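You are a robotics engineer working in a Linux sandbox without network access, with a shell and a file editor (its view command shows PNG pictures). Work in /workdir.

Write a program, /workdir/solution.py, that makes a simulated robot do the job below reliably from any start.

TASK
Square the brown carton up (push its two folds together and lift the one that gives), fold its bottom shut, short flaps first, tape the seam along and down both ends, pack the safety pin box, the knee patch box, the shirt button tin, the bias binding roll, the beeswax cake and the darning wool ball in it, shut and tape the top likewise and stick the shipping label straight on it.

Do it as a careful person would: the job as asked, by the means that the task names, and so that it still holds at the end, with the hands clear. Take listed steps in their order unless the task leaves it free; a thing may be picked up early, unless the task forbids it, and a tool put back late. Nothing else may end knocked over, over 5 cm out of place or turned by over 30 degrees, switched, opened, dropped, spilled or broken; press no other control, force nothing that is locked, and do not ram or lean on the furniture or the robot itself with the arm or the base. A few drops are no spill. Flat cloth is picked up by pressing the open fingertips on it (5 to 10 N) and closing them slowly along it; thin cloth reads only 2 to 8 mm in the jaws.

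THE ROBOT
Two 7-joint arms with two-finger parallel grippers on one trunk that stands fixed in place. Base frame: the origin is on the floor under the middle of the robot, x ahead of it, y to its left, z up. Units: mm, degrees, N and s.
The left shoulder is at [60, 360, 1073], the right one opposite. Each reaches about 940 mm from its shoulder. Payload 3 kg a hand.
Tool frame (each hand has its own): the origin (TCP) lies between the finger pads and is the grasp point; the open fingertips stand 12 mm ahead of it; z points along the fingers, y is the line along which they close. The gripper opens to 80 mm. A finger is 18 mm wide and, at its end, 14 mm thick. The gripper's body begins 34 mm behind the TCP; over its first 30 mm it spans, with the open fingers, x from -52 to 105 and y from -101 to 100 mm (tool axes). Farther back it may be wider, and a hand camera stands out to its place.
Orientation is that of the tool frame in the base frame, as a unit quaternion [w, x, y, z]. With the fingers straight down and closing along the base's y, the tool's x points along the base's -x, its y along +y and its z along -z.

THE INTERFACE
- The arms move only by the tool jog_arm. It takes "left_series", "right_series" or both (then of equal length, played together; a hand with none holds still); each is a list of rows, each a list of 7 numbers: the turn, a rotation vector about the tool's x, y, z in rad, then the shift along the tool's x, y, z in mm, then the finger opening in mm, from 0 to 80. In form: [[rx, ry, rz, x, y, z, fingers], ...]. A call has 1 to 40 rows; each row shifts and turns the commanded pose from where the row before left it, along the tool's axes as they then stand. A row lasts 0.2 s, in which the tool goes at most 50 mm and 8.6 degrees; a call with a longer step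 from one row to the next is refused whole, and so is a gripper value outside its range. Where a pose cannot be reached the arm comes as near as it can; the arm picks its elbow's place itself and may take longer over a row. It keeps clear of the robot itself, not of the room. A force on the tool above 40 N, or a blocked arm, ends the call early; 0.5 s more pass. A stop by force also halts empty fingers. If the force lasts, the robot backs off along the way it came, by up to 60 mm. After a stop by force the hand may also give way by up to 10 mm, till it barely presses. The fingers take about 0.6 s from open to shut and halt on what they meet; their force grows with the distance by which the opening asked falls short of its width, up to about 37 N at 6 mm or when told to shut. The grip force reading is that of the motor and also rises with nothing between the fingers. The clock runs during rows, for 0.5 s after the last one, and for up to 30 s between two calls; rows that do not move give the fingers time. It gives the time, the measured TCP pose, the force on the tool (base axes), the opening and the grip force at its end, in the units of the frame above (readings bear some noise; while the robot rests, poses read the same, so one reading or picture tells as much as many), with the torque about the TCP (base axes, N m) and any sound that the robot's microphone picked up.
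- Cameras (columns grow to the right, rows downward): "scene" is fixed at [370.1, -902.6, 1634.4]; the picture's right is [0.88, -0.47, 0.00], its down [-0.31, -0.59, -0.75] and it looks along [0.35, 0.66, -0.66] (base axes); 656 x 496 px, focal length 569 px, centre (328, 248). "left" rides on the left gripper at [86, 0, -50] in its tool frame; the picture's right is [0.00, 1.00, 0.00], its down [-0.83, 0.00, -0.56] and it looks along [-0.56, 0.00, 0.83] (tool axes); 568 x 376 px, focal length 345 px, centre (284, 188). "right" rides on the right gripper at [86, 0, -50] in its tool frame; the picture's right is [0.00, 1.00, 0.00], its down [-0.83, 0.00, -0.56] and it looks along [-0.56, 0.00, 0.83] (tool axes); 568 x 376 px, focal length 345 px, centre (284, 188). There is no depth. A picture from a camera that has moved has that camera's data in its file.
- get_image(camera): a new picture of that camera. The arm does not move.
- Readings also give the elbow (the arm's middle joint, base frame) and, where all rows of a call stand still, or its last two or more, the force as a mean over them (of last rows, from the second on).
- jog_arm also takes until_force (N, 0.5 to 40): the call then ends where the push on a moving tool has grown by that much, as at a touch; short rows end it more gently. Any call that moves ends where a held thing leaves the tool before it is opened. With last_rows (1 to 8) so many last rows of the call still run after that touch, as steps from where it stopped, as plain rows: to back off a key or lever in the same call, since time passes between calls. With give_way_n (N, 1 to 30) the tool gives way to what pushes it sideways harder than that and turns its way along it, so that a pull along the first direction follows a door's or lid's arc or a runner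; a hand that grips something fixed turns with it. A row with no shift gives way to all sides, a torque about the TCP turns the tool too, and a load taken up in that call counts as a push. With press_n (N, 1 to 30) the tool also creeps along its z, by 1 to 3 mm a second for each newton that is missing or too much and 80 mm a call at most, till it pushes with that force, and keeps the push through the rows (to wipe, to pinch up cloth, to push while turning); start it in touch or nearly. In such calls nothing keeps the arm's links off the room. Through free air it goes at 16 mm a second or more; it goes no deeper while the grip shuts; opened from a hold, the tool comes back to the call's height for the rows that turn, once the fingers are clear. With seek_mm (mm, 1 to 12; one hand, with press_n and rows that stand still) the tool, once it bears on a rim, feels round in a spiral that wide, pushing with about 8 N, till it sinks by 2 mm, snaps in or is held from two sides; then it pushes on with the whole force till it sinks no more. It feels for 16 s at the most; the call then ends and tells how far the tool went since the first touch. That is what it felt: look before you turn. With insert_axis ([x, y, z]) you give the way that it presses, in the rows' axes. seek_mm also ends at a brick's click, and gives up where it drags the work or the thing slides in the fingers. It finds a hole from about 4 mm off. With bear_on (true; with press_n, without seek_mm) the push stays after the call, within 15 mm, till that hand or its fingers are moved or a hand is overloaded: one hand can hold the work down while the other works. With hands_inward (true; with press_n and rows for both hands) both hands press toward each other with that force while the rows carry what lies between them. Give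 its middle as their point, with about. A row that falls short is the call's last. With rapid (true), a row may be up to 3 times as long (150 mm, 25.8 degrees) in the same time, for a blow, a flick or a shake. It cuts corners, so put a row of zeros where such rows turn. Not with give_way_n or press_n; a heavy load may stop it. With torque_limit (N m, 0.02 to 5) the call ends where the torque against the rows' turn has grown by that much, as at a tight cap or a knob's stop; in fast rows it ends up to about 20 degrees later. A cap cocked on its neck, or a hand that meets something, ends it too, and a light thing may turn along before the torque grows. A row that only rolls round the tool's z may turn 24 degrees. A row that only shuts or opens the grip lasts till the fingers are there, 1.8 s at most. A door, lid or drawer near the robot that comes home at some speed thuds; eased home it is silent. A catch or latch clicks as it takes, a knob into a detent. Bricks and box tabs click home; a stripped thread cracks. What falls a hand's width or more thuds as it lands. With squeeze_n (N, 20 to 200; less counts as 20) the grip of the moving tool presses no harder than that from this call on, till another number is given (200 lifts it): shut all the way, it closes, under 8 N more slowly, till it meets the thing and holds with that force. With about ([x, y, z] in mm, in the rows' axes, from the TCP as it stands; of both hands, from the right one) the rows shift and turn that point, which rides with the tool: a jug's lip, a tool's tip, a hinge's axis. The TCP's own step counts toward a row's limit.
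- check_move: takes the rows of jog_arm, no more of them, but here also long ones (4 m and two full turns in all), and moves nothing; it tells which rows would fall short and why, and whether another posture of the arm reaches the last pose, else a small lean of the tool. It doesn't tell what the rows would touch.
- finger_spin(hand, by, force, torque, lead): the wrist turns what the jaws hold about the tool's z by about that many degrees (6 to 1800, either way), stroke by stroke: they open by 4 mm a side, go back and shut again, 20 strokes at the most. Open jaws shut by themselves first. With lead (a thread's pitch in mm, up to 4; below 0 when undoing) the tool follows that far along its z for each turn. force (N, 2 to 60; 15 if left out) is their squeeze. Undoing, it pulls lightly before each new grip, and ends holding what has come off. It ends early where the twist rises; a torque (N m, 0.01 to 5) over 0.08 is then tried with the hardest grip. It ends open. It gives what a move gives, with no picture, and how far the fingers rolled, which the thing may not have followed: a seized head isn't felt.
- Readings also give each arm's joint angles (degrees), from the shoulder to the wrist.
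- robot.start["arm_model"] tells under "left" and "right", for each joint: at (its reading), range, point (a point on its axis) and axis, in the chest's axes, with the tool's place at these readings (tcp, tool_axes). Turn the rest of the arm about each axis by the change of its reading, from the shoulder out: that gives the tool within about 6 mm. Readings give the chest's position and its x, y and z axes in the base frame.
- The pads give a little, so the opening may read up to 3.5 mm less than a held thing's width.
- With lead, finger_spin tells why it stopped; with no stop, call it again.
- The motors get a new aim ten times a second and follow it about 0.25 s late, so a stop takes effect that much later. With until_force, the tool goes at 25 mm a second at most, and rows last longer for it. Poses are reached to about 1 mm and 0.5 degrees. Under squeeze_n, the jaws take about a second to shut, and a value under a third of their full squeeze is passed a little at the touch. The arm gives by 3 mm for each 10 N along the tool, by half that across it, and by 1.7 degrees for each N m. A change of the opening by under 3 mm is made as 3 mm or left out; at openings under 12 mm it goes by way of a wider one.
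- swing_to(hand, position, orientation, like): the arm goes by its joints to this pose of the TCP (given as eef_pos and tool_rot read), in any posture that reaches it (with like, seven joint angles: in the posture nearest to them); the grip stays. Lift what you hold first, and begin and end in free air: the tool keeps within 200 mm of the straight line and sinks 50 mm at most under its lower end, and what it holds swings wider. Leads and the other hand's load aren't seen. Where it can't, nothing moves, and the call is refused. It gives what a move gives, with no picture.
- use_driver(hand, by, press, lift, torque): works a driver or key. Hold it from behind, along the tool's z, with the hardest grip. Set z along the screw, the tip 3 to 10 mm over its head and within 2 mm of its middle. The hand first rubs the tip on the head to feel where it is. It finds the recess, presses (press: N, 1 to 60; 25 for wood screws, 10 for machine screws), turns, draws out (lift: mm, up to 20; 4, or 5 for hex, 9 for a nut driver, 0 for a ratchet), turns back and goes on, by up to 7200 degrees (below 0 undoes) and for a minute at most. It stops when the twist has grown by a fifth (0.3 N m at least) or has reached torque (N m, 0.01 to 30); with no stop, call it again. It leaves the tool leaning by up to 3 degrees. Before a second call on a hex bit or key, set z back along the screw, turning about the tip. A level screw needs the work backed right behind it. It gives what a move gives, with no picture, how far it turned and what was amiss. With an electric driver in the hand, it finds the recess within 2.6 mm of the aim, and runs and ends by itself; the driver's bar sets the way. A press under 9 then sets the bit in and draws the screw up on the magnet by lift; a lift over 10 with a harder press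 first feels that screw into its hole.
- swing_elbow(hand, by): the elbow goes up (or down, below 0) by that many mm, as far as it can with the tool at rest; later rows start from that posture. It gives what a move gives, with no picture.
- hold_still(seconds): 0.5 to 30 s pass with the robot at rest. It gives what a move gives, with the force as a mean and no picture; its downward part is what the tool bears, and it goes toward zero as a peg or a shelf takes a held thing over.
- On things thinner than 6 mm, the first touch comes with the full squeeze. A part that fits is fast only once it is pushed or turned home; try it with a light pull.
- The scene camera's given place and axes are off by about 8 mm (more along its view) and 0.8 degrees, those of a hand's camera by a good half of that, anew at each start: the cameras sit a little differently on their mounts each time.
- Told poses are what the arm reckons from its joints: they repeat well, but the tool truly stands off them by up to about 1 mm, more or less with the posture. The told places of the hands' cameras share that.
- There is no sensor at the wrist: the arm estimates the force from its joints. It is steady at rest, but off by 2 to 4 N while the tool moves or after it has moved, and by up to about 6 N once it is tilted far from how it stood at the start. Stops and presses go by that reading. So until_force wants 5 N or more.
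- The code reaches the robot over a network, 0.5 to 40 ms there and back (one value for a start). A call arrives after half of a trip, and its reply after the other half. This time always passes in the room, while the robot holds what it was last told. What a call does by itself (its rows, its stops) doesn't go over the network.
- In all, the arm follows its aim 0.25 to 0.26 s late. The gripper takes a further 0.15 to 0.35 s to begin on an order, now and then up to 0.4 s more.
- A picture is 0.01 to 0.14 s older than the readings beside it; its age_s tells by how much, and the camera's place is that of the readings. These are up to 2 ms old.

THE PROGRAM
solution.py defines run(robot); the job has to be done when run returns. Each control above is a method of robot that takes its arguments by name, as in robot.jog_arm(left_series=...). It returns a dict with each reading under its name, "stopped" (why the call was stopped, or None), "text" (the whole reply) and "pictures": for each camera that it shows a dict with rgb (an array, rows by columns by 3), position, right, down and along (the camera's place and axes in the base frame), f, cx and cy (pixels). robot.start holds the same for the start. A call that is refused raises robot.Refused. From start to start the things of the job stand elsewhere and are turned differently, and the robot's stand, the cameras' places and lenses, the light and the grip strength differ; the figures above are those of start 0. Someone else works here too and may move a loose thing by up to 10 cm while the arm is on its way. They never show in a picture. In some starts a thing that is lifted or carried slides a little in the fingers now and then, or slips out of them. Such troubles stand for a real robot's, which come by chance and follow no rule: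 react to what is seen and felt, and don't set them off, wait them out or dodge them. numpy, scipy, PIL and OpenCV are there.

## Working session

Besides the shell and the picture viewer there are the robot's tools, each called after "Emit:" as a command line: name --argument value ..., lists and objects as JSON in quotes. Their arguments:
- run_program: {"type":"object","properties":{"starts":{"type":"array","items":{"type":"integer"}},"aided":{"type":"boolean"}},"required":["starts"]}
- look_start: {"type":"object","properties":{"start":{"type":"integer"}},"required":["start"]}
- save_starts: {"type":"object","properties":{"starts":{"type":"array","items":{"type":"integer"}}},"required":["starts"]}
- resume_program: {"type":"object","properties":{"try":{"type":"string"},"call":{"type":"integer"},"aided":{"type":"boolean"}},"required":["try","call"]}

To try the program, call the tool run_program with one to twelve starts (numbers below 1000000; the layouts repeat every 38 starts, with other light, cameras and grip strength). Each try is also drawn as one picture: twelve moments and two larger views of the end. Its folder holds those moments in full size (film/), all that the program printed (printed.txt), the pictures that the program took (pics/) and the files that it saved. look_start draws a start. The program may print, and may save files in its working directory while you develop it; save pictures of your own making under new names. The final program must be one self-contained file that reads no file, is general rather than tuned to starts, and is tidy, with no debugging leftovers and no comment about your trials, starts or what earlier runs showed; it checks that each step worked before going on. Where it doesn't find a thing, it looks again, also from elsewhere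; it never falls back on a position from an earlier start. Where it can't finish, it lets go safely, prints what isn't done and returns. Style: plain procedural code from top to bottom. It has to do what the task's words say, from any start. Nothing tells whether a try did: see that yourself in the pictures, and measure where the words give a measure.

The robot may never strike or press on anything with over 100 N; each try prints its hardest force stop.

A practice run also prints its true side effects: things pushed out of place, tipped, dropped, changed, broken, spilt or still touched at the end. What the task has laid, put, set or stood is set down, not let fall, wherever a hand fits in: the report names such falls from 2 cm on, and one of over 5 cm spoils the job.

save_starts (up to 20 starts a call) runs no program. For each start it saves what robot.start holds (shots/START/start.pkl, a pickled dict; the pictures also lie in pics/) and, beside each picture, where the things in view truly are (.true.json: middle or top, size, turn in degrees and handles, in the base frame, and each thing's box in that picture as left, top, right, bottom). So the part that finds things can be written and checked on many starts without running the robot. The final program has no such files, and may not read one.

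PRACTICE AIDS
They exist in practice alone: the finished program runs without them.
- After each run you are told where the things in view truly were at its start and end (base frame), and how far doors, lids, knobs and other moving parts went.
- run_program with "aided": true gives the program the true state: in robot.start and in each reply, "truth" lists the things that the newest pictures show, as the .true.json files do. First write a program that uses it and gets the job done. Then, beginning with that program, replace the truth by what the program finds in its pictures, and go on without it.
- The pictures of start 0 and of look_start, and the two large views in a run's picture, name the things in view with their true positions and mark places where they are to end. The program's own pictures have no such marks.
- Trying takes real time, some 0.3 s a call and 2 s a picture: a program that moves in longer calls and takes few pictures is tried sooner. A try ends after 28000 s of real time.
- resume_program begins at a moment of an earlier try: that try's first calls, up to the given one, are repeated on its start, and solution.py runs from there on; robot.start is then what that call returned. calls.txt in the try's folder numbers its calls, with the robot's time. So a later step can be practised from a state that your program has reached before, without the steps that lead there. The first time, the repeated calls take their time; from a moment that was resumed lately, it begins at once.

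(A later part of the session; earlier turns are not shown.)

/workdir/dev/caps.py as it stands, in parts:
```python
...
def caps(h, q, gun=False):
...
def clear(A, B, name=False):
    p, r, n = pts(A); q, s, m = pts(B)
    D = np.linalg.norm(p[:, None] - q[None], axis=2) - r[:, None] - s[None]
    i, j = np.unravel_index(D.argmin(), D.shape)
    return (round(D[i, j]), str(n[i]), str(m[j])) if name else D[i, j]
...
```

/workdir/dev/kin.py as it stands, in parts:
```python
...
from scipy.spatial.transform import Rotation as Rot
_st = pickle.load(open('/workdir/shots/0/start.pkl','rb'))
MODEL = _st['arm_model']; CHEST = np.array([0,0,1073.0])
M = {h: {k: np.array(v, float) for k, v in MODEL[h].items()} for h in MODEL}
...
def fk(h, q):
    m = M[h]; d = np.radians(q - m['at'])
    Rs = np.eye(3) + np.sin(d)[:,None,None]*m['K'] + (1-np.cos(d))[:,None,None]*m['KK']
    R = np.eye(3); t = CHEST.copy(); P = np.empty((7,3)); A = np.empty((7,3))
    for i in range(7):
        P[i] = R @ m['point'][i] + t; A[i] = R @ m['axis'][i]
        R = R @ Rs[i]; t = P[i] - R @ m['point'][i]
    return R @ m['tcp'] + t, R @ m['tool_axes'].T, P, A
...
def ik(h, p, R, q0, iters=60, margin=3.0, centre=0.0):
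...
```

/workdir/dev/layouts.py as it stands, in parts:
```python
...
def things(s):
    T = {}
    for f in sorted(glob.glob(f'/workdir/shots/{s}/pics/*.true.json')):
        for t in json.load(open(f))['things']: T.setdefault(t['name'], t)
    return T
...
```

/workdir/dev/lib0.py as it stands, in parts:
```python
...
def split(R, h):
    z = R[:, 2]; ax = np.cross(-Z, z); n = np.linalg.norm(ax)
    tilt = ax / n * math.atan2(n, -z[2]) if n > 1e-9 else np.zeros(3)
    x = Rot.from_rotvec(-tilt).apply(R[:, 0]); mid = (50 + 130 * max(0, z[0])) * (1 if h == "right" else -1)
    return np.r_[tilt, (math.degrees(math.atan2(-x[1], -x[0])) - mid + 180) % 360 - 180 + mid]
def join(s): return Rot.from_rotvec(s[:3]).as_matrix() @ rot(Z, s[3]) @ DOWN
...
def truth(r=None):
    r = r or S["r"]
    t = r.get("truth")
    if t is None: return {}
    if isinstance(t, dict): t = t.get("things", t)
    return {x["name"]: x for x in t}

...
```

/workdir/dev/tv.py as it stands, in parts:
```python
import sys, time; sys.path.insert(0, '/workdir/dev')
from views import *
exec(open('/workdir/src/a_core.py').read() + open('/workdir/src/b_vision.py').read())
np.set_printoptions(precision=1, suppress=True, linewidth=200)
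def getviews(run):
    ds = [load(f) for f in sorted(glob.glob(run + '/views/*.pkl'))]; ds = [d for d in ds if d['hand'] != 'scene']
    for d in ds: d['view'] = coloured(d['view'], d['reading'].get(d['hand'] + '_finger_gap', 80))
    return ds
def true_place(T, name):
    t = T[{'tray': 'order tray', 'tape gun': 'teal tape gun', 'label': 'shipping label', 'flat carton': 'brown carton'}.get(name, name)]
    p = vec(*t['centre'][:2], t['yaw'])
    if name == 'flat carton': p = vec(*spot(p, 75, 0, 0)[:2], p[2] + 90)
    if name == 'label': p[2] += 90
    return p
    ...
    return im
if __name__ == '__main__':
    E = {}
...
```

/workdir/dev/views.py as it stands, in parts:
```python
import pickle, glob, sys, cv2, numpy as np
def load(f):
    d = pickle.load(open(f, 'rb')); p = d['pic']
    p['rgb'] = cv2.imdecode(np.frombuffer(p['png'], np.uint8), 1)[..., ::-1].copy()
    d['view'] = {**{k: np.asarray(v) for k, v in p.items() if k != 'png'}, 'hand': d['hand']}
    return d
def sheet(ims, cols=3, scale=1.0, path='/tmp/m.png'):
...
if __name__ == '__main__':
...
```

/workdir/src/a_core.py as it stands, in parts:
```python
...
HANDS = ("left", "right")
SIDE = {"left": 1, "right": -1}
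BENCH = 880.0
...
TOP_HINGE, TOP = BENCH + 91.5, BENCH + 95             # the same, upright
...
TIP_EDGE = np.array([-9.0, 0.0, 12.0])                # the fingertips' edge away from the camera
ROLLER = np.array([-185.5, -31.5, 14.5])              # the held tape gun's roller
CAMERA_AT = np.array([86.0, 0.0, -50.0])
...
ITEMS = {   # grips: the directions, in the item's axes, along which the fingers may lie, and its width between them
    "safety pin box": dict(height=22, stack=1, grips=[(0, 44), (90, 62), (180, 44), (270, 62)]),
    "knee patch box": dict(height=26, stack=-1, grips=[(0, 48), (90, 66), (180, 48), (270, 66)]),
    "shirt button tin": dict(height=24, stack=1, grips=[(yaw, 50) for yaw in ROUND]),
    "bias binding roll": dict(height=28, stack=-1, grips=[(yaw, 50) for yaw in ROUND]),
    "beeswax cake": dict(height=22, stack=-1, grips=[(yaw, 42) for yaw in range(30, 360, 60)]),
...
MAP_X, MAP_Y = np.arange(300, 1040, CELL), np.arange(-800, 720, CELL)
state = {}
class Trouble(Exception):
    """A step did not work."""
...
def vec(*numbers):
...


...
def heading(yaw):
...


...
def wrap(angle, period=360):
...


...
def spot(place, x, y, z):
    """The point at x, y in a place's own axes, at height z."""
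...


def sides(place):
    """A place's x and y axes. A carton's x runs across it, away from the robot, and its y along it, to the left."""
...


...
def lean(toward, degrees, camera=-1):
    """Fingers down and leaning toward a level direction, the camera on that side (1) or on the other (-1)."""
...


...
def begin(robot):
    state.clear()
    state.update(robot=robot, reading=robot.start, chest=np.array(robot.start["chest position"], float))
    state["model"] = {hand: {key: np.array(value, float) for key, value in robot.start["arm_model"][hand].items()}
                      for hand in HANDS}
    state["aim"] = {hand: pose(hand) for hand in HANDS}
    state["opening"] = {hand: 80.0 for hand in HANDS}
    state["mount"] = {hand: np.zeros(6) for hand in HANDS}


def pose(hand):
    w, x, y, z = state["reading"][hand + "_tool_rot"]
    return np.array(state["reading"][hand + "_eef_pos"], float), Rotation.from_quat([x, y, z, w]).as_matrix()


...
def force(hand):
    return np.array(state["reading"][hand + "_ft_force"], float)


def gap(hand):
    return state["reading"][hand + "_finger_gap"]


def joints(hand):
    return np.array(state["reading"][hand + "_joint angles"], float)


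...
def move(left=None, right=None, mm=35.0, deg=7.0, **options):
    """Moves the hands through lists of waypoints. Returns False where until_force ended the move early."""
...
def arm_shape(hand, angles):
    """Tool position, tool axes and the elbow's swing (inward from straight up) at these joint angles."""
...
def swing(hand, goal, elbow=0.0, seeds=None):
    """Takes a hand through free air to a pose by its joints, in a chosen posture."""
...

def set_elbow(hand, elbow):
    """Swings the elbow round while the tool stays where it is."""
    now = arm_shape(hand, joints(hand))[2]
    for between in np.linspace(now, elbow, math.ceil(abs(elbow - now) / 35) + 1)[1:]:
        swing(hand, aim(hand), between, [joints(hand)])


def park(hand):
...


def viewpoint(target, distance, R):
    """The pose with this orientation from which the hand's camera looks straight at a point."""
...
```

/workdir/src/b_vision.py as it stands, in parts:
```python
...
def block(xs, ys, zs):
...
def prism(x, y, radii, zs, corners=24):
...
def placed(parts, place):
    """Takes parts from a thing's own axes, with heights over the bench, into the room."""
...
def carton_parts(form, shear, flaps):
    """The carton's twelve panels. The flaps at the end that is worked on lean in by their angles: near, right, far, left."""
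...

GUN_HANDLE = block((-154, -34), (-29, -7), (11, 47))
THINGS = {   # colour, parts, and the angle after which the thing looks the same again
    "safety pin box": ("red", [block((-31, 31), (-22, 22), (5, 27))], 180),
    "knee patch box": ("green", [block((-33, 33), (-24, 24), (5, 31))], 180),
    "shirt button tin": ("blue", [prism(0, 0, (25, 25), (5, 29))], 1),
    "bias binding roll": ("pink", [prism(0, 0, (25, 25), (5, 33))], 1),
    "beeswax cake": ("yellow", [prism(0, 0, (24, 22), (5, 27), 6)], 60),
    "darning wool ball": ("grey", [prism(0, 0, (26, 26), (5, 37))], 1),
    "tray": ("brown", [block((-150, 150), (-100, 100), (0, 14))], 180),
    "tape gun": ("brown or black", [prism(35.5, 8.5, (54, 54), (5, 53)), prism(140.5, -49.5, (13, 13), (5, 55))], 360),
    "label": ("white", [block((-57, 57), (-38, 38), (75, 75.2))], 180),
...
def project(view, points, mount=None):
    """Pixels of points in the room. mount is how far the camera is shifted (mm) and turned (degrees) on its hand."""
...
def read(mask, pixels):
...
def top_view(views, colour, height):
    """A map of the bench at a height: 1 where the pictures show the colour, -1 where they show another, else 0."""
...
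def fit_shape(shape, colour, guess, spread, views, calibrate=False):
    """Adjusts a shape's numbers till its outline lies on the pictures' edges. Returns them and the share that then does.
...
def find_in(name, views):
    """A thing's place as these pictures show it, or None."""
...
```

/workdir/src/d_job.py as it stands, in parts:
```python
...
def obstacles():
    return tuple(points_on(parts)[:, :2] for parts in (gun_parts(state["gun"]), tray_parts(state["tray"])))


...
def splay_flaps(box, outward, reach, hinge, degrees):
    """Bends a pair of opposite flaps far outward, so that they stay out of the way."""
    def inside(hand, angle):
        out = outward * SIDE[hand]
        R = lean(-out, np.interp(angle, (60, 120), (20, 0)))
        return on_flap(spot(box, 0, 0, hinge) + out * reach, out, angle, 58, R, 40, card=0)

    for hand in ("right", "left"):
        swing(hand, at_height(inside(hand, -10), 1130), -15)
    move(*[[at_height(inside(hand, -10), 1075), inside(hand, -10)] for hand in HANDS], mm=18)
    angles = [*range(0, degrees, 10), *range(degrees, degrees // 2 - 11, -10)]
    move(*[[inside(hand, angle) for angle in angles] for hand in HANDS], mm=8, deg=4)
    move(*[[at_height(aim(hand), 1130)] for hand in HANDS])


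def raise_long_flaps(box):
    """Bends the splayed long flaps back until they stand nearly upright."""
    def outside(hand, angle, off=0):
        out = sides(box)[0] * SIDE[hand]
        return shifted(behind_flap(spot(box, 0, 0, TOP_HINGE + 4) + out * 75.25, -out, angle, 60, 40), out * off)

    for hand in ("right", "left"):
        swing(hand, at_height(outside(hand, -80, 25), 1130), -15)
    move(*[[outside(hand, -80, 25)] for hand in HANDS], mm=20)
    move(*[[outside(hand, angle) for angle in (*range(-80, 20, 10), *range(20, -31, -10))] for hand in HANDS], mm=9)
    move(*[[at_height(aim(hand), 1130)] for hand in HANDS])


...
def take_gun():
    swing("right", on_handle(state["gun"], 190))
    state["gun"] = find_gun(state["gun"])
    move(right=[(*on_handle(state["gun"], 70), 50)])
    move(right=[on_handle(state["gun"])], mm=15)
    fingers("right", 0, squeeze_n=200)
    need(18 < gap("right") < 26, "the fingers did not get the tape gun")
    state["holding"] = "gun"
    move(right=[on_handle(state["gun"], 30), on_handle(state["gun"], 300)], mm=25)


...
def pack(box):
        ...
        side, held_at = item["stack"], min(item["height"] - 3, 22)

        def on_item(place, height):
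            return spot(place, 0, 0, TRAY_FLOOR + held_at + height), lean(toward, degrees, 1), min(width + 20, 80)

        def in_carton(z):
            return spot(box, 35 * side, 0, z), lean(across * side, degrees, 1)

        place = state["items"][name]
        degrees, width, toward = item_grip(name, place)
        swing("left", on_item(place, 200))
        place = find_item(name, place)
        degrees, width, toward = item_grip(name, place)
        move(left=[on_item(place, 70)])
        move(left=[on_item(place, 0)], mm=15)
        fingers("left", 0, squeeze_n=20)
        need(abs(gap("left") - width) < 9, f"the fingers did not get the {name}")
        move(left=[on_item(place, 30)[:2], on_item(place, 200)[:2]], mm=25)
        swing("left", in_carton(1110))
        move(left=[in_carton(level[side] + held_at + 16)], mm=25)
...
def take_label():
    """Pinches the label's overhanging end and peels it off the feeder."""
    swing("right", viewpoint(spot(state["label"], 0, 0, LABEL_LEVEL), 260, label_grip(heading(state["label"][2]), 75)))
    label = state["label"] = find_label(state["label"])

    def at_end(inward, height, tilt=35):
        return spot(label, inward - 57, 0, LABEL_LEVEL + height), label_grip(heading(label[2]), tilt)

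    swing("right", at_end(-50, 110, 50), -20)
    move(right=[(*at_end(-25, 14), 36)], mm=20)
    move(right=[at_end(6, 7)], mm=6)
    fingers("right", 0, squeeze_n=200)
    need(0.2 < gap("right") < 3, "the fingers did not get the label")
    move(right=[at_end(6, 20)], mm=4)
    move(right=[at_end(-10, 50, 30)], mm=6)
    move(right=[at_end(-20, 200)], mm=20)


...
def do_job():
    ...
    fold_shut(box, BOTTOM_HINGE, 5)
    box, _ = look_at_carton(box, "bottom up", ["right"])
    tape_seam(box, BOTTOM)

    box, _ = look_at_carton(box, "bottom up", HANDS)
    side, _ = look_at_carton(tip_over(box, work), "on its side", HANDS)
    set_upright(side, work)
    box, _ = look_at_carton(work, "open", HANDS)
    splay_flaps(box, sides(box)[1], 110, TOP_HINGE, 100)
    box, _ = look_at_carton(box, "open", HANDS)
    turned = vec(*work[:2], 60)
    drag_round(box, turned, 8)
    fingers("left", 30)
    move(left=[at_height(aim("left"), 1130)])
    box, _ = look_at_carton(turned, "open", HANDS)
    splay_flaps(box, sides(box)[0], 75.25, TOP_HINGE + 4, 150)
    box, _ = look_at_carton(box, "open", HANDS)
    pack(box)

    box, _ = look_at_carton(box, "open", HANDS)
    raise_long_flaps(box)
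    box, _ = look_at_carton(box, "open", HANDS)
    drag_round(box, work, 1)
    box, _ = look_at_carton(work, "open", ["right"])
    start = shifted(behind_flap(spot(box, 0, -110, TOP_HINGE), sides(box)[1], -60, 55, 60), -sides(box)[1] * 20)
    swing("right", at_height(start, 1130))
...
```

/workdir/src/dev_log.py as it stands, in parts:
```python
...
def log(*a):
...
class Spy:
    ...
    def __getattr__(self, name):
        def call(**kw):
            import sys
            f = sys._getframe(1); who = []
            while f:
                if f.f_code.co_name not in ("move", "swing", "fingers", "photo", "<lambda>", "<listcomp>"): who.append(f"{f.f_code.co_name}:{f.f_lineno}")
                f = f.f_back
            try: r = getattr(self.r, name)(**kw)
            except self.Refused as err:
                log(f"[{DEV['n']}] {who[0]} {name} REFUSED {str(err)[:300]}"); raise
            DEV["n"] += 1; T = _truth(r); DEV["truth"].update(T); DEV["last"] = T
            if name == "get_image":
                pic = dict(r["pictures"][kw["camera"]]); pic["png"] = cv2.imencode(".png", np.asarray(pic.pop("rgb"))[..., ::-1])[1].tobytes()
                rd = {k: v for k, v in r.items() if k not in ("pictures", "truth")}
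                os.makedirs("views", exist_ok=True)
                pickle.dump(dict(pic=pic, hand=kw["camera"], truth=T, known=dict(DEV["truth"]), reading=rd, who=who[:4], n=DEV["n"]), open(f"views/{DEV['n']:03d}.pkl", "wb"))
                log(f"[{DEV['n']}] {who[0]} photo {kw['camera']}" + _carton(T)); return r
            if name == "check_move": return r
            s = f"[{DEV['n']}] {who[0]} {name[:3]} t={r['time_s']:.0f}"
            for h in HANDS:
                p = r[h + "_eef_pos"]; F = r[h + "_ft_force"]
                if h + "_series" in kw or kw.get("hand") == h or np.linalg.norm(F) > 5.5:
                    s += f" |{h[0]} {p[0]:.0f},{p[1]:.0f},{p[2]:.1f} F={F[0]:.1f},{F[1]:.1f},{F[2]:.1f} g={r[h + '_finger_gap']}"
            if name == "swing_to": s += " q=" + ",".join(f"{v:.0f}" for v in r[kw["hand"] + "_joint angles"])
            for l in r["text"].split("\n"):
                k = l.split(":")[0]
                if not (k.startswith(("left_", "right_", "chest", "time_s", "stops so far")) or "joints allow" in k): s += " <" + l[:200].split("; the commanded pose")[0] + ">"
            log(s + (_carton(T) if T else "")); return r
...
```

```bash
cd /workdir; python3 - <<'EOF'
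s=open('/workdir/src/b_vision.py').read()
s=s.replace('''GUN_HANDLE = block((-154, -34), (-29, -7), (11, 47))
''','''GUN_ROLL, GUN_ROLLER = prism(36.6, 9.1, (54.8, 54.8), (5, 54)), prism(140.2, -50, (13, 13), (5, 53), 12)
GUN_FRAME = np.vstack([block([127], [-44], (5, 54)), block([70], [52], (5, 54)), block([0], [-39], (0, 5)), block([135], [-49], (0, 5))])
GUN_HANDLE = block((-154, -94, -34), (-29, -7), (11, 47))
''')
s=s.replace('[prism(35.5, 8.5, (54, 54), (5, 53)), prism(140.5, -49.5, (13, 13), (5, 55))]','[GUN_ROLL, GUN_ROLLER, GUN_FRAME]')
s=s.replace('prism(0, 0, (24, 22), (5, 27), 6)','prism(0, 0, (24.5, 20.7), (5, 27), 6)').replace('prism(0, 0, (26, 26), (5, 37))','prism(0, 0, (20, 26.5, 26.5, 20), (5, 15, 27, 37))')
s=s.replace('prism(0, 0, (25, 25), (5, 29))','prism(0, 0, (23.5, 25), (5, 29))').replace('prism(0, 0, (25, 25), (5, 33))','prism(0, 0, (24, 24.5), (5, 33))')
open('/workdir/src/b_vision.py','w').write(s)
s=open('/workdir/src/d_job.py').read()
s=s.replace('''    return tuple(points_on(parts)[:, :2] for parts in (gun_parts(state["gun"]), tray_parts(state["tray"])))''',
'''    """Points on the outlines of the tape gun and of the tray."""
    rim = [block(range(-150, 151, 10), (-100, 100), [0]), block((-150, 150), range(-100, 101, 10), [0])]
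    return (np.vstack(placed([GUN_ROLL, GUN_ROLLER, GUN_HANDLE], state["tape gun"]))[:, :2],
            np.vstack(placed(rim, state["tray"]))[:, :2])''')
s=s.replace('state["gun"] = find_gun(state["gun"])','find_again("tape gun", "right")').replace('state["gun"]','state["tape gun"]')
s=s.replace('place = state["items"][name]','place = state[name]').replace('place = find_item(name, place)','place = find_again(name, "left")')
s=s.replace('label = state["label"] = find_label(state["label"])','label = find_again("label", "right")')
s=s.replace('''    move(*[[inside(hand, angle) for angle in angles] for hand in HANDS], mm=8, deg=4)
''','''    move(*[[inside(hand, angle) for angle in angles] for hand in HANDS], mm=8, deg=4)
''')
s=s.replace('''    splay_flaps(box, sides(box)[1], 110, TOP_HINGE, 100)
''','''    splay_flaps(box, sides(box)[1], 110, TOP_HINGE, 100)
    state["flaps"][1::2] = -45
''').replace('''TOP_HINGE + 4, 150)
''','''TOP_HINGE + 4, 150)
    state["flaps"][::2] = -70
''').replace('''    raise_long_flaps(box)
    box''','''    raise_long_flaps(box)
    state["flaps"][::2] = -10
    box''')
open('/workdir/src/d_job.py','w').write(s)
EOF
cat > src/c_find.py <<'EOF'


# ---------------------------------------------------------------- finding things

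def look_down(hand, x, y):
    swing(hand, viewpoint(vec(np.clip(x, 520, 780), y, BENCH), 480, lean(X, 34, 1)))
    return photo(hand)


def search(name, hand, near):
    """Looks for a thing from several places above the bench."""
    for dx, dy in ((0, 0), (-150, 0), (150, 0), (0, 180), (0, -180)):
        place = find_in(name, [look_down(hand, near[0] + dx, near[1] + dy)])
        if place is not None:
            return place
    raise Trouble(f"the {name} was not found")


def find_again(name, hand):
    """Looks at a thing from where the hand is, and from above if it is not seen there."""
    place = find_in(name, [photo(hand)])
    state[name] = search(name, hand, state[name]) if place is None else place
    return state[name]


def slots_first(flat, views):
    """The flat carton's place, turned so that the slots in its upper layer lie left of its middle."""
    def darkness(y):
        lines = [placed([block((*range(-110, -54, 5), *range(55, 111, 5)), [y + off], [11])], flat)[0] for off in range(-8, 9)]
        return max(sum(read(view["masks"]["dark"], project(view, line)).sum() for view in views) for line in lines)

    return vec(*flat[:2], wrap(flat[2] + (0 if darkness(35) > darkness(-35) else 180)))


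def survey():
    """Finds everything on the bench, and how each camera sits on its hand. Returns the flat carton's place."""
    views = []
    for hand, y in (("right", -420), ("left", 290)):
        views += [look_down(hand, x, y) for x in (760, 560)]
        park(hand)
    state["edge"] = MAP_X[np.argmax((top_view(views, "bench", 0) > 0).sum(axis=1) > 25)]
    flat = find_in("flat carton", views)
    if flat is None:
        flat = search("flat carton", "left", (640, -50))
    for hand in HANDS:
        for R in (lean(X, 34, 1), lean(-Y * SIDE[hand], 10), lean(X, 0)):
            swing(hand, viewpoint(spot(flat, 0, 0, BENCH), 420, R))
            views.append(photo(hand))
        park(hand)
    flat, _, share = fit_carton(slots_first(flat, views[4:]), "flat", views[4:], calibrate=True)
    need(share > 0.5, "the flat carton was not made out")
    for name, hand, near in [("tray", "left", (700, 280)), ("tape gun", "right", (660, -370)), ("label", "right", (600, -530)),
                             *[(item, "left", (700, 280)) for item in ITEMS]]:
        state[name] = find_in(name, views[:4])
        if state[name] is None:
            state[name] = search(name, hand, near)
            park(hand)
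    return flat


def fit_carton(place, form, views, calibrate=False):
    """The carton's place and its walls' angle, and the share of its outline that fits. Open flaps' angles are kept."""
    shear, give = {"flat": (2, 0.5), "lying": (32, 12), "sleeve": (32, 12)}.get(form, (90, 2))
    flaps, flap_give = {"open": (state["flaps"], 15), "bottom up": (88, 4), "shut": (88, 4)}.get(form, (0, 3))
    x, share = fit_shape(lambda x: placed(carton_parts(form, x[3], x[4:]), x), "brown", np.r_[place, shear, np.zeros(4) + flaps],
                         (12, 12, 6, give, *[flap_give] * 4), views, calibrate)
    if form == "open" and share > 0.6:
        state["flaps"] = x[4:]
    return x[:3], x[3], share


def find_carton(guess, form, hands):
    """Looks at the carton from where the hands are. Returns its place and its walls' angle."""
    views = [photo(hand) for hand in hands]
    place, shear, share = fit_carton(guess, form, views)
    if share < 0.6:
        others = [fit_carton(guess + (dx, dy, 0), form, views) for dx in range(-90, 91, 45) for dy in range(-90, 91, 45)]
        place, shear, share = max(others, key=lambda fit: fit[2])
    need(share > 0.4, f"the carton was not found {form}")
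    return place, shear


def look_at_carton(guess, form, hands):
    """Looks at the standing carton from the corners on the robot's side."""
    middle = spot(guess, 0, -60 if form == "sleeve" else 0, BENCH + (100 if form in ("sleeve", "bottom up") else 50))
    for hand in hands[::-1]:
        swing(hand, viewpoint(middle, 430, lean(heading(-50 * SIDE[hand]), 10)))
    return find_carton(guess, form, hands)
EOF
python3 - <<'EOF'
s=open('/workdir/src/a_core.py').read()
s=s.replace('''    state["mount"] = {hand: np.zeros(6) for hand in HANDS}
''','''    state["mount"] = {hand: np.zeros(6) for hand in HANDS}
    state.update(flaps=np.zeros(4), holding=None)
''')
open('/workdir/src/a_core.py','w').write(s)
EOF
python3 dev/tv.py '066_*' | cut -c1-150
cat > dev/dry.py <<'EOF'
import sys, glob, pickle, time; sys.path.insert(0, '/workdir/dev')
import kin, caps as CP, layouts as LY
exec("".join(open('/workdir/src/' + f).read() for f in ('a_core.py', 'b_vision.py', 'c_find.py', 'd_job.py')))
np.set_printoptions(precision=0, suppress=True, linewidth=200)
def grid(xs, ys, zs): return block(np.linspace(*xs), np.linspace(*ys), np.linspace(*zs))
HANDPTS = np.vstack([grid((-18, 18, 2), (-101, 101, 9), (-107, -34, 3)), grid((-52, -27, 2), (-20, 20, 2), (-80, -44, 2)), block([72], (-13, 13), (-49, -81)), block([105], (-13, 13), (-62, -81))])
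GUNPTS = np.vstack([GUN_ROLL[::2], GUN_ROLLER[::2], GUN_HANDLE]); GUNPTS = np.column_stack([-45 - GUNPTS[:, 0], GUNPTS[:, 1] + 18, 43.5 - GUNPTS[:, 2]])
def layout(s):
    T = LY.things(s)
    for f in glob.glob(f'/workdir/runs/0[67]*_start{s}/truth.pkl'): T.update(pickle.load(open(f, 'rb')))
    return T
class Fake:
    Refused = RuntimeError
    def __init__(self, s, T):
        self.start = pickle.load(open('/workdir/shots/0/start.pkl', 'rb')); self.s = s; self.T = T; self.log = {}
        self.q = {h: np.array(self.start[h + '_joint angles']) for h in HANDS}; self.cmd = {h: kin.fk(h, self.q[h])[:2] for h in HANDS}; self.g = {h: 80 for h in HANDS}
        self.obs = {n: (vec(*t['centre'][:2], t['yaw']), np.array(t['size'][:2]) / 2, t['centre'][2] + t['size'][2] / 2) for n, t in T.items() if 'size' in t and 'carton' not in n and 'gun' not in n and n != 'shipping label'}
        g = T['teal tape gun']; g = vec(*g['centre'][:2], g['yaw'])
        for n, (x, y, hx, hy, top) in {'gun roll': (36.6, 9, 54, 54, 938), 'gun handle': (-94, -18, 60, 11, 927), 'gun nose': (115, -25, 38, 38, 935)}.items(): self.obs[n] = (vec(*spot(g, x, y, 0)[:2], g[2]), vec(hx, hy), top)
    def who(self):
        f = sys._getframe(1); w = []
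        while f:
            if f.f_code.co_filename == '<string>' and f.f_code.co_name not in ('move', 'swing', 'fingers', 'park', 'both', 'set_elbow', '<listcomp>'): w.append(f"{f.f_code.co_name}:{f.f_lineno - OFF}")
            f = f.f_back
        return w[0] + '@' + w[-1].split(':')[1]
    def note(self, kind, v, extra=''):
        k = (self.w, kind)
        if k not in self.log or v < self.log[k][0]: self.log[k] = (v, extra)
    def judge(self, moving):
        gun = state.get('holding') == 'gun'
        C = {h: CP.caps(h, self.q[h], gun and h == 'right') for h in HANDS}
        d, a, b = CP.clear(C['left'], C['right'], True); self.note('arms', d + 5, a + '/' + b)
        for h in moving:
            r = kin.M[h]['range']; sl = np.minimum(self.q[h] - r[:, 0], r[:, 1] - self.q[h]); self.note('slack ' + h[0], sl.min() * 2, f'j{sl.argmin() + 1} {self.q[h]}')
            p, R = self.cmd[h]; P, rad, nm = CP.pts({k: v for k, v in C[h].items() if k not in ('body', 'cam', 'fing', 'handle', 'roll')})
            H = np.vstack([HANDPTS] + ([GUNPTS] if gun and h == 'right' and R[2, 2] > -.95 else [])); P = np.vstack([P, p + H @ R.T]); rad = np.r_[rad, np.zeros(len(H))]; nm = np.r_[nm, ['hand'] * len(HANDPTS), ['gun'] * (len(H) - len(HANDPTS))]
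            z = np.where(P[:, 0] + rad > state.get('edge', 0), P[:, 2] - rad - BENCH, 999); self.note('obs ' + h[0], z.min(), 'bench/' + nm[z.argmin()])
            for n, (pl, half, top) in self.obs.items():
                if 'gun' in n and (gun or 'gun' in self.w) or n == state.get('item') or n in state.get('gone', ()): continue
                L = (P[:, :2] - pl[:2]) @ np.array(sides(pl))[:, :2].T
                hd = np.linalg.norm(L, axis=1) - half[0] if n == 'gun roll' or half[0] == half[1] else np.linalg.norm(np.maximum(np.abs(L) - half, 0), axis=1) + np.minimum((np.abs(L) - half).max(1), 0)
                vz = P[:, 2] - top; dd = np.where((hd > 0) & (vz > 0), np.hypot(hd, vz), np.maximum(hd, vz)) - rad; self.note('obs ' + h[0], dd.min(), n + '/' + nm[dd.argmin()])
    def reply(self):
        r = {'stopped': None, 'text': ''}
        for h in HANDS:
            x, y, z, w = Rotation.from_matrix(self.cmd[h][1]).as_quat()
            r.update({h + '_eef_pos': self.cmd[h][0], h + '_tool_rot': [w, x, y, z], h + '_ft_force': [0, 0, 14], h + '_finger_gap': self.g[h], h + '_joint angles': self.q[h]})
        return r
    def jog_arm(self, **kw):
        self.w = self.who(); hs = [h for h in HANDS if h + '_series' in kw]; n = len(kw[hs[0] + '_series'])
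        for i in range(n):
            for h in hs:
                row = kw[h + '_series'][i]; p, R = self.cmd[h]; self.cmd[h] = p + R @ row[3:6], R @ Rotation.from_rotvec(row[:3]).as_matrix(); self.g[h] = row[6]
                self.q[h], e, a = kin.ik(h, *self.cmd[h], self.q[h], 25, 1.0); self.note('REACH ' + h[0], 20 - 10 * max(e, a), str(self.q[h]))
            if i % 3 == 0 or i == n - 1: self.judge(hs)
        if VERB and any(v in self.w for v in VERB): print('  ', self.w, *[f"{h[0]} {self.cmd[h][0]} q{self.q[h]} e{arm_shape(h, self.q[h])[2]:.0f}" for h in hs])
        return self.reply()
    def swing_to(self, hand, position, orientation, like):
        self.w = self.who(); w, x, y, z = orientation; self.cmd[hand] = np.array(position), Rotation.from_quat([x, y, z, w]).as_matrix()
        self.q[hand], e, a = kin.ik(hand, *self.cmd[hand], like); self.note('REACH ' + hand[0], 20 - 10 * max(e, a), str(self.q[hand])); self.judge([hand])
        if VERB and any(v in self.w for v in VERB): print('  ', self.w, 'swing', hand[0], self.cmd[hand][0], self.q[hand], round(arm_shape(hand, self.q[hand])[2]))
        return self.reply()
OFF = sum(len(open('/workdir/src/' + f).readlines()) for f in ('a_core.py', 'b_vision.py', 'c_find.py'))
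def need(c, why):
    if not c and 'posture' in why: r = state['robot']; r.w = r.who(); r.note('REACH posture', -99)
def heard(s): return True
def photo(h): return None
def find_carton(guess, form, hands): return np.array(guess, float), {'flat': 2, 'lying': 32, 'sleeve': 32}.get(form, 90)
def find_again(name, hand):
    if name in ITEMS: state['gone'] = state.get('gone', ()) + (name,)
    return state[name]
def survey():
    T = state['robot'].T
    for n, m in (('tray', 'order tray'), ('tape gun', 'teal tape gun'), ('label', 'shipping label'), *[(i, i) for i in ITEMS]): state[n] = vec(*T[m]['centre'][:2], T[m]['yaw'] + 90 * (n == 'label'))
    c = T['brown carton']; c = vec(*c['centre'][:2], c['yaw']); g = T['teal tape gun']['centre'][0]
    state['edge'] = EDGE.get(state['robot'].s, round((g - 190) / 50) * 50 + 5)
    for h in HANDS: park(h)
    return vec(*spot(c, 75, 0, 0)[:2], c[2] + 90)
EDGE = pickle.load(open('/workdir/dev/edges.pkl', 'rb')) if glob.glob('/workdir/dev/edges.pkl') else {}
def one(s):
    T = layout(s)
    if any(n not in T for n in ('teal tape gun', 'order tray', 'brown carton', 'shipping label', *ITEMS)): return s, {}
    r = Fake(s, T); begin(r); do_job(); return s, r.log
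if __name__ == '__main__':
    from multiprocessing import Pool
    starts = eval(sys.argv[1]); limit = float(sys.argv[2]); VERB = sys.argv[3:]; out = {}
    for s, lg in Pool(2).map(one, starts):
        for k, (v, extra) in lg.items(): out.setdefault(k, []).append((v, s, extra))
    for k, L in out.items():
        bad = sorted(x for x in L if x[0] < limit)
        if bad: print(f"{k[0]:26s}{k[1]:9s} {bad[0][0]:5.0f} {bad[0][2]}  {len(bad)}: {[b[1] for b in bad[:5]]}")
EOF
cat > /tmp/t.py <<'EOF'
import sys; sys.argv=['x']; exec(open('/workdir/dev/tv.py').read().split("if __name__")[0])
E={}
for run in sorted(glob.glob('/workdir/runs/06[5-8]_*')):
    V=[d['view'] for d in getviews(run)]; state['mount']={h:np.zeros(6) for h in HANDS}
    E[int(run.split('start')[1])]=int(MAP_X[np.argmax((top_view(V[:8], "bench", 0) > 0).sum(axis=1) > 25)])
print(E); pickle.dump(E,open('/workdir/dev/edges.pkl','wb'))
EOF
cp /tmp/t.py dev/mkedges.py; python3 dev/mkedges.py; export OMP_NUM_THREADS=1; time python3 dev/dry.py "[8]" 12
```

```text
start10 flat [-1.4 -0.6 -0.3] 2.3 0.96 0.6s | beeswax cake far [-0.8 -0.5  6. ]
start11 flat [-0.7 -0.4  0.4] 2.1 0.96 0.6s | beeswax cake far [-1.2  0.   9.3]
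start12 flat [ 0.3 -0.3  0.5] 2.0 0.79 0.7s
start13 flat [ 0.6 -0.3  0.1] 1.8 0.87 0.7s | knee patch box far None | darning wool ball near None
_start2 flat [ 0.3  0.4 -0.1] 2.1 0.96 0.7s | safety pin box far None | beeswax cake far [ 0.5 -0.5  6.7]
_start3 flat [-0.1  0.8  0.2] 2.1 0.92 0.6s | darning wool ball near [256.4 273.7   0. ]
_start4 flat [-0.4  0.4 -0.5] 2.1 0.93 0.7s | darning wool ball near None
_start5 flat [-0.2 -0.7 -0.2] 1.8 0.81 0.7s | beeswax cake far [ 0.4 -0.3  6.9] | darning wool ball near None
_start6 flat [-0.8 -0.5  0.1] 2.0 0.89 0.7s | darning wool ball near None
_start7 flat [0.1 0.5 0.1] 2.5 0.94 0.7s | beeswax cake far [ 0.3  0.7 -5.3]
_start8 flat [ 0.6  0.4 -0.3] 2.0 0.87 0.7s | bias binding roll far None | bias binding roll near None
_start9 flat [-1.6 -0.1 -0.2] 1.8 0.98 0.7s | label far None
flat                     12 [-0.3 -0.  -0. ] [0.7 0.5 0.3] [1.6 0.8 0.5]
safety pin box far       11 [-0.  -0.   0.1] [0.6 0.8 0.6] [1.  1.3 1.6]
safety pin box near      12 [ 0.4 -0.2  0.1] [0.3 1.  0.4] [1.2 2.4 0.9]
knee patch box far       11 [0. 0. 0.] [0.7 0.8 0.4] [1.3 1.6 0.9]
knee patch box near      12 [ 0.6 -0.2  0.1] [0.5 1.1 0.4] [1.5 2.6 0.7]
shirt button tin far     12 [0.1 0.1 0. ] [1.2 0.7 0. ] [3.4 1.3 0. ]
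shirt button tin near    12 [ 0.3 -0.1  0. ] [0.6 0.9 0. ] [1.2 1.8 0. ]
bias binding roll far    11 [0.2 0.3 0. ] [0.7 0.9 0. ] [1.4 1.8 0. ]
bias binding roll near   11 [0.5 0.3 0. ] [0.6 0.8 0. ] [1.2 2.3 0. ]
beeswax cake near        12 [ 0.7 -0.  -0.5] [0.6 0.8 1. ] [1.3 2.1 2.5]
darning wool ball far    12 [ 0.5 -0.1  0. ] [0.8 0.6 0. ] [1.7 1.1 0. ]
darning wool ball near   7 [ 1.5 -0.2  0. ] [1.1 0.9 0. ] [3.4 1.4 0. ]
tray far                 12 [-0.5 -0.3  0.1] [0.9 0.7 0.3] [2.2 1.5 0.7]
tape gun far             12 [-0.3  1.1 -0.2] [0.9 1.1 0.9] [1.8 2.2 1.8]
tape gun near            12 [ 0.1  0.8 -0.4] [0.7 0.7 0.3] [1.4 2.7 0.8]
label far                11 [ 0.2 -0.1  0. ] [0.6 0.6 0.4] [1.5 1.6 0.9]
label near               12 [ 0.1 -0.3  0.2] [0.6 0.5 0.3] [1.3 1.  0.8]
beeswax cake far         7 [ 0.3  0.1 -0.1] [0.8 0.8 3.3] [1.5 1.7 4.6]
{0: 536, 1: 480, 10: 428, 11: 520, 12: 424, 13: 432, 2: 388, 3: 316, 4: 476, 5: 484, 6: 528, 7: 536, 8: 536, 9: 380}
take_gun:315@486          obs r         3 label feeder/hand  1: [8]
take_gun:316@486          obs r         3 label feeder/hand  1: [8]
tape_seam:346@486         arms         -3 wrist/body  1: [8]
tape_seam:350@486         arms          2 wrist/body  1: [8]
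tape_seam:361@486         arms          8 elbow/fore0  1: [8]
tape_seam:362@486         arms          3 elbow/fore0  1: [8]
tape_seam:364@486         arms        -10 elbow/fore0  1: [8]
tape_seam:365@486         arms          2 elbow/fore0  1: [8]
tape_seam:372@486         arms          2 elbow/fore0  1: [8]
tape_seam:373@486         arms          4 elbow/fore0  1: [8]
put_gun_back:325@486      obs r         3 label feeder/hand  1: [8]
put_gun_back:326@486      obs r         3 label feeder/hand  1: [8]
tip_over:284@489          obs r         3 gun roll/hand  1: [8]
drag_round:264@496        arms          2 wrist/body  1: [8]
do_job:497@497            arms          2 wrist/body  1: [8]
do_job:498@498            arms         -3 wrist/body  1: [8]
look_at_carton:-1@499     arms          7 body/fing  1: [8]
take_near_flap:135@509    arms          6 body/fing  1: [8]
take_near_flap:136@509    arms         -2 wrist/body  1: [8]
take_near_flap:137@509    arms         -3 wrist/body  1: [8]
pinch:108@509             arms          2 wrist/body  1: [8]
drag_round:264@509        arms          1 wrist/body  1: [8]
take_gun:315@516          obs r         3 label feeder/hand  1: [8]
take_gun:316@516          obs r         3 label feeder/hand  1: [8]
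tape_seam:346@516         arms         -5 wrist/body  1: [8]
tape_seam:350@516         arms          1 wrist/body  1: [8]
tape_seam:353@516         REACH r   -3756 [ 163.  -98.  -44.  111. -163.  125. -208.]  1: [8]
tape_seam:353@516         slack r       2 j1 [ 163.  -37. -104.  115. -137.   79.  -99.]  1: [8]
tape_seam:356@516         REACH r   -6413 [ 163.  -98.  -16.  112. -163.  144. -208.]  1: [8]
tape_seam:356@516         slack r       2 j1 [ 163.  -74.  -91.  112. -163.   90. -140.]  1: [8]
posture:-316@516          REACH posture   -99   1: [8]
tape_seam:357@516         REACH r   -7078 [ 161.  -96.   -7.  117. -161.  158. -206.]  1: [8]
tape_seam:357@516         slack r       6 j1 [ 161.  -96.   -7.  117. -161.  158. -206.]  1: [8]
tape_seam:358@516         REACH r   -2966 [ 163.  -98.  -58.  123. -163.  126. -174.]  1: [8]
tape_seam:358@516         slack r       2 j1 [ 163.  -98.  -58.  123. -163.  126. -174.]  1: [8]
tape_seam:361@516         arms        -68 wrist/fore2  1: [8]
tape_seam:362@516         arms        -64 wrist/fore2  1: [8]
tape_seam:364@516         REACH r   -6456 [ 163.  -98.  -23.  108. -163.  143. -208.]  1: [8]
tape_seam:364@516         arms        -37 wrist/fore1  1: [8]
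tape_seam:364@516         slack r       2 j1 [ 163.  -71.  -96.  114. -163.   81. -156.]  1: [8]
tape_seam:365@516         REACH r   -3113 [ 163.  -98.  -67.  109. -163.  115. -193.]  1: [8]
tape_seam:365@516         arms        -49 wrist/fore2  1: [8]
tape_seam:365@516         slack r       2 j1 [ 163.  -75.  -95.  113. -163.   88. -149.]  1: [8]
tape_seam:368@516         REACH r   -5035 [ 163.  -98.  -41.  105. -163.  135. -208.]  1: [8]
tape_seam:368@516         arms        -44 wrist/fore2  1: [8]
tape_seam:368@516         slack r       2 j1 [ 163.  -70. -100.  115. -163.   80. -141.]  1: [8]
tape_seam:372@516         REACH r   -6671 [ 163.  -98.  -23.  108. -163.  141. -208.]  1: [8]
tape_seam:372@516         arms        -37 wrist/fore1  1: [8]
tape_seam:372@516         slack r       2 j1 [ 163.  -98.  -54.  110. -163.  126. -193.]  1: [8]
tape_seam:373@516         arms        -35 link6/roll  1: [8]
tape_seam:374@516         arms        -56 wrist/link6  1: [8]
tape_seam:375@516         REACH r   -5386 [ 163.  -98.  -36.  124. -163.  144. -189.]  1: [8]
tape_seam:375@516         slack r       2 j1 [ 163.  -98.  -36.  124. -163.  144. -189.]  1: [8]
tape_seam:376@516         REACH r   -6733 [ 161.  -96.  -19.  125. -161.  148. -199.]  1: [8]
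tape_seam:376@516         slack r       6 j1 [ 161.  -96.  -19.  125. -161.  148. -199.]  1: [8]
tape_seam:377@516         REACH r   -4894 [ 163.  -98.  -36.  125. -163.  140. -186.]  1: [8]
tape_seam:377@516         slack r       2 j1 [ 163.  -98.  -36.  125. -163.  140. -186.]  1: [8]
put_gun_back:325@516      obs r         3 label feeder/hand  1: [8]
put_gun_back:326@516      obs r         3 label feeder/hand  1: [8]
take_label:442@520        slack r       2 j6 [  90.  -30. -109.  152.    0.  -32. -126.]  1: [8]
take_label:443@520        slack r       2 j6 [  92.  -31. -110.  151.    0.  -32. -126.]  1: [8]
take_label:444@520        slack r       2 j6 [ 100.  -32. -117.  147.    1.  -32. -125.]  1: [8]
take_label:446@520        slack r       3 j6 [ 100.  -31. -116.  147.    1.  -32. -125.]  1: [8]
take_label:447@520        REACH r      -3 [  86.  -32. -103.  151.    0.  -32. -126.]  1: [8]
take_label:447@520        slack r       2 j6 [  90.  -31. -107.  150.    0.  -32. -125.]  1: [8]
take_label:448@520        slack r       6 j6 [  81.  -29.  -98.  151.    0.  -30. -124.]  1: [8]
real	0m16.113s
user	0m15.942s
sys	0m0.152s
```

```bash
cd /workdir; export OMP_NUM_THREADS=1; python3 dev/dry.py "[8]" -99999 tape_seam take_label | awk '!s[$1]++' | grep -v "@516.*36[0-9]" | cut -c1-130 | head -42
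```

```text
   tape_seam:342@486 swing r [ 616. -330. 1346.] [  71.  -50.  -54.  129. -134.   33.  -89.] -53
   tape_seam:343@486 r [ 616. -180. 1188.] q[  91.  -36.  -64.  140. -146.   56.  -62.] e-35
   tape_seam:344@486 r [ 616. -158. 1188.] q[  95.  -33.  -64.  139. -144.   57.  -61.] e-33
   tape_seam:345@486 r [ 616. -150. 1188.] q[  96.  -32.  -64.  138. -143.   58.  -61.] e-32
   tape_seam:346@486 r [ 616.  -94. 1249.] q[ 100.  -27.  -61.  130. -132.   56.  -72.] e-27
   tape_seam:350@486 l [ 630.   61. 1103.] q[ 29.  15.  -2.  94.   3.  69. -64.] e1
   tape_seam:351@486 l [ 600.  450. 1230.] q[  10.   -2.  -20.   97.    2.   85. -100.] e-1
   tape_seam:352@486 swing l [ 580.  500. 1250.] [-54. -21.  31. 119.  24.  58. -31.] 15
   tape_seam:353@486 r [ 616.  219. 1190.] q[  91.   39.  -52.   84.  -81.   39. -116.] e31
   tape_seam:356@486 r [ 616.  230. 1193.] q[  90.   41.  -51.   82.  -80.   40. -123.] e32
   tape_seam:357@486 swing r [ 616.  230. 1193.] [ 101.   56.  -75.   84.  -54.   26. -130.] 56
   tape_seam:358@486 r [ 616.  270. 1122.] q[ 101.   79.  -86.   79.  -15.   22. -165.] e80
   tape_seam:361@486 l [ 617.  -95. 1076.] q[-88. -42. 114.  91.  31.  55.  24.] e39
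   tape_seam:362@486 l [ 617.  -95. 1057.] q[-88. -42. 115.  92.  32.  53.  23.] e39
   tape_seam:364@486 r [ 616.  268. 1137.] q[ 101.   80.  -87.   79.  -12.   22. -159.] e81
   tape_seam:365@486 r [ 616.  268. 1089.] q[ 101.   84.  -87.   80.  -11.   21. -155.] e84
   tape_seam:368@486 r [ 616.  236. 1131.] q[ 104.   82.  -90.   88.   -6.   16. -145.] e84
   tape_seam:372@486 r [ 616.  293. 1141.] q[  97.   79.  -86.   71.  -11.   27. -160.] e80
   tape_seam:373@486 l [ 617.  -95. 1076.] q[-88. -42. 114.  91.  31.  55.  24.] e39
   tape_seam:374@486 l [ 580.  500. 1250.] q[-48. -20.  27. 119.  21.  57. -29.] e12
   tape_seam:375@486 r [ 616.  288. 1201.] q[  97.   74.  -86.   69.  -12.   28. -165.] e77
   tape_seam:376@486 swing r [ 616.  288. 1201.] [  90.   56.  -61.   66.  -54.   37. -147.] 48
   tape_seam:377@486 r [ 616. -260. 1346.] q[ -14.  -23.   19.  119. -151.    8.  -27.] e10
   tape_seam:342@516 swing r [ 616. -330. 1273.] [  73.  -54.  -59.  137. -146.   37.  -81.] -55
   tape_seam:343@516 r [ 616. -180. 1115.] q[ 102.  -39.  -77.  144. -155.   65.  -58.] e-39
   tape_seam:344@516 r [ 616. -158. 1115.] q[ 106.  -37.  -78.  143. -153.   66.  -57.] e-37
   tape_seam:345@516 r [ 616. -150. 1115.] q[ 108.  -36.  -79.  142. -152.   67.  -57.] e-37
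   tape_seam:346@516 r [ 616.  -94. 1176.] q[ 112.  -32.  -73.  135. -141.   65.  -67.] e-33
   tape_seam:350@516 l [ 630.   61. 1031.] q[ 32.  18.  -6. 101.   5.  60. -66.] e2
   tape_seam:351@516 l [ 600.  450. 1230.] q[  13.   -2.  -23.   97.    2.   85. -100.] e-1
   tape_seam:352@516 swing l [ 580.  500. 1250.] [-54. -21.  31. 119.  24.  58. -31.] 15
   tape_seam:353@516 r [ 616.  219. 1117.] q[ 163.  -72.  -91.  113. -163.   86. -137.] e-74
   tape_seam:356@516 r [ 616.  230. 1120.] q[ 163.  -98.  -16.  112. -163.  144. -208.] e-155
   tape_seam:357@516 swing r [ 616.  230. 1120.] [ 161.  -96.   -7.  117. -161.  158. -206.] -166
   tape_seam:358@516 r [ 616.  270. 1049.] q[ 163.  -77.  -95.  113. -163.   90. -160.] e-77
   tape_seam:361@516 l [ 617.  -95. 1003.] q[-89. -45. 118.  95.  35.  48.  22.] e40
   tape_seam:362@516 l [617. -95. 984.] q[-90. -47. 119.  96.  36.  46.  22.] e40
   tape_seam:364@516 r [ 616.  268. 1064.] q[ 163.  -77.  -91.  114. -163.   84. -154.] e-78
   tape_seam:365@516 r [ 616.  268. 1016.] q[ 163.  -71. -100.  115. -163.   80. -143.] e-68
   tape_seam:368@516 r [ 616.  236. 1058.] q[ 163.  -98.  -43.  105. -163.  134. -208.] e-126
   tape_seam:372@516 r [ 616.  293. 1068.] q[ 163.  -98.  -59.  118. -163.  124. -180.] e-112
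   tape_seam:373@516 l [ 617.  -95. 1003.] q[-89. -45. 118.  95.  35.  48.  22.] e40
```

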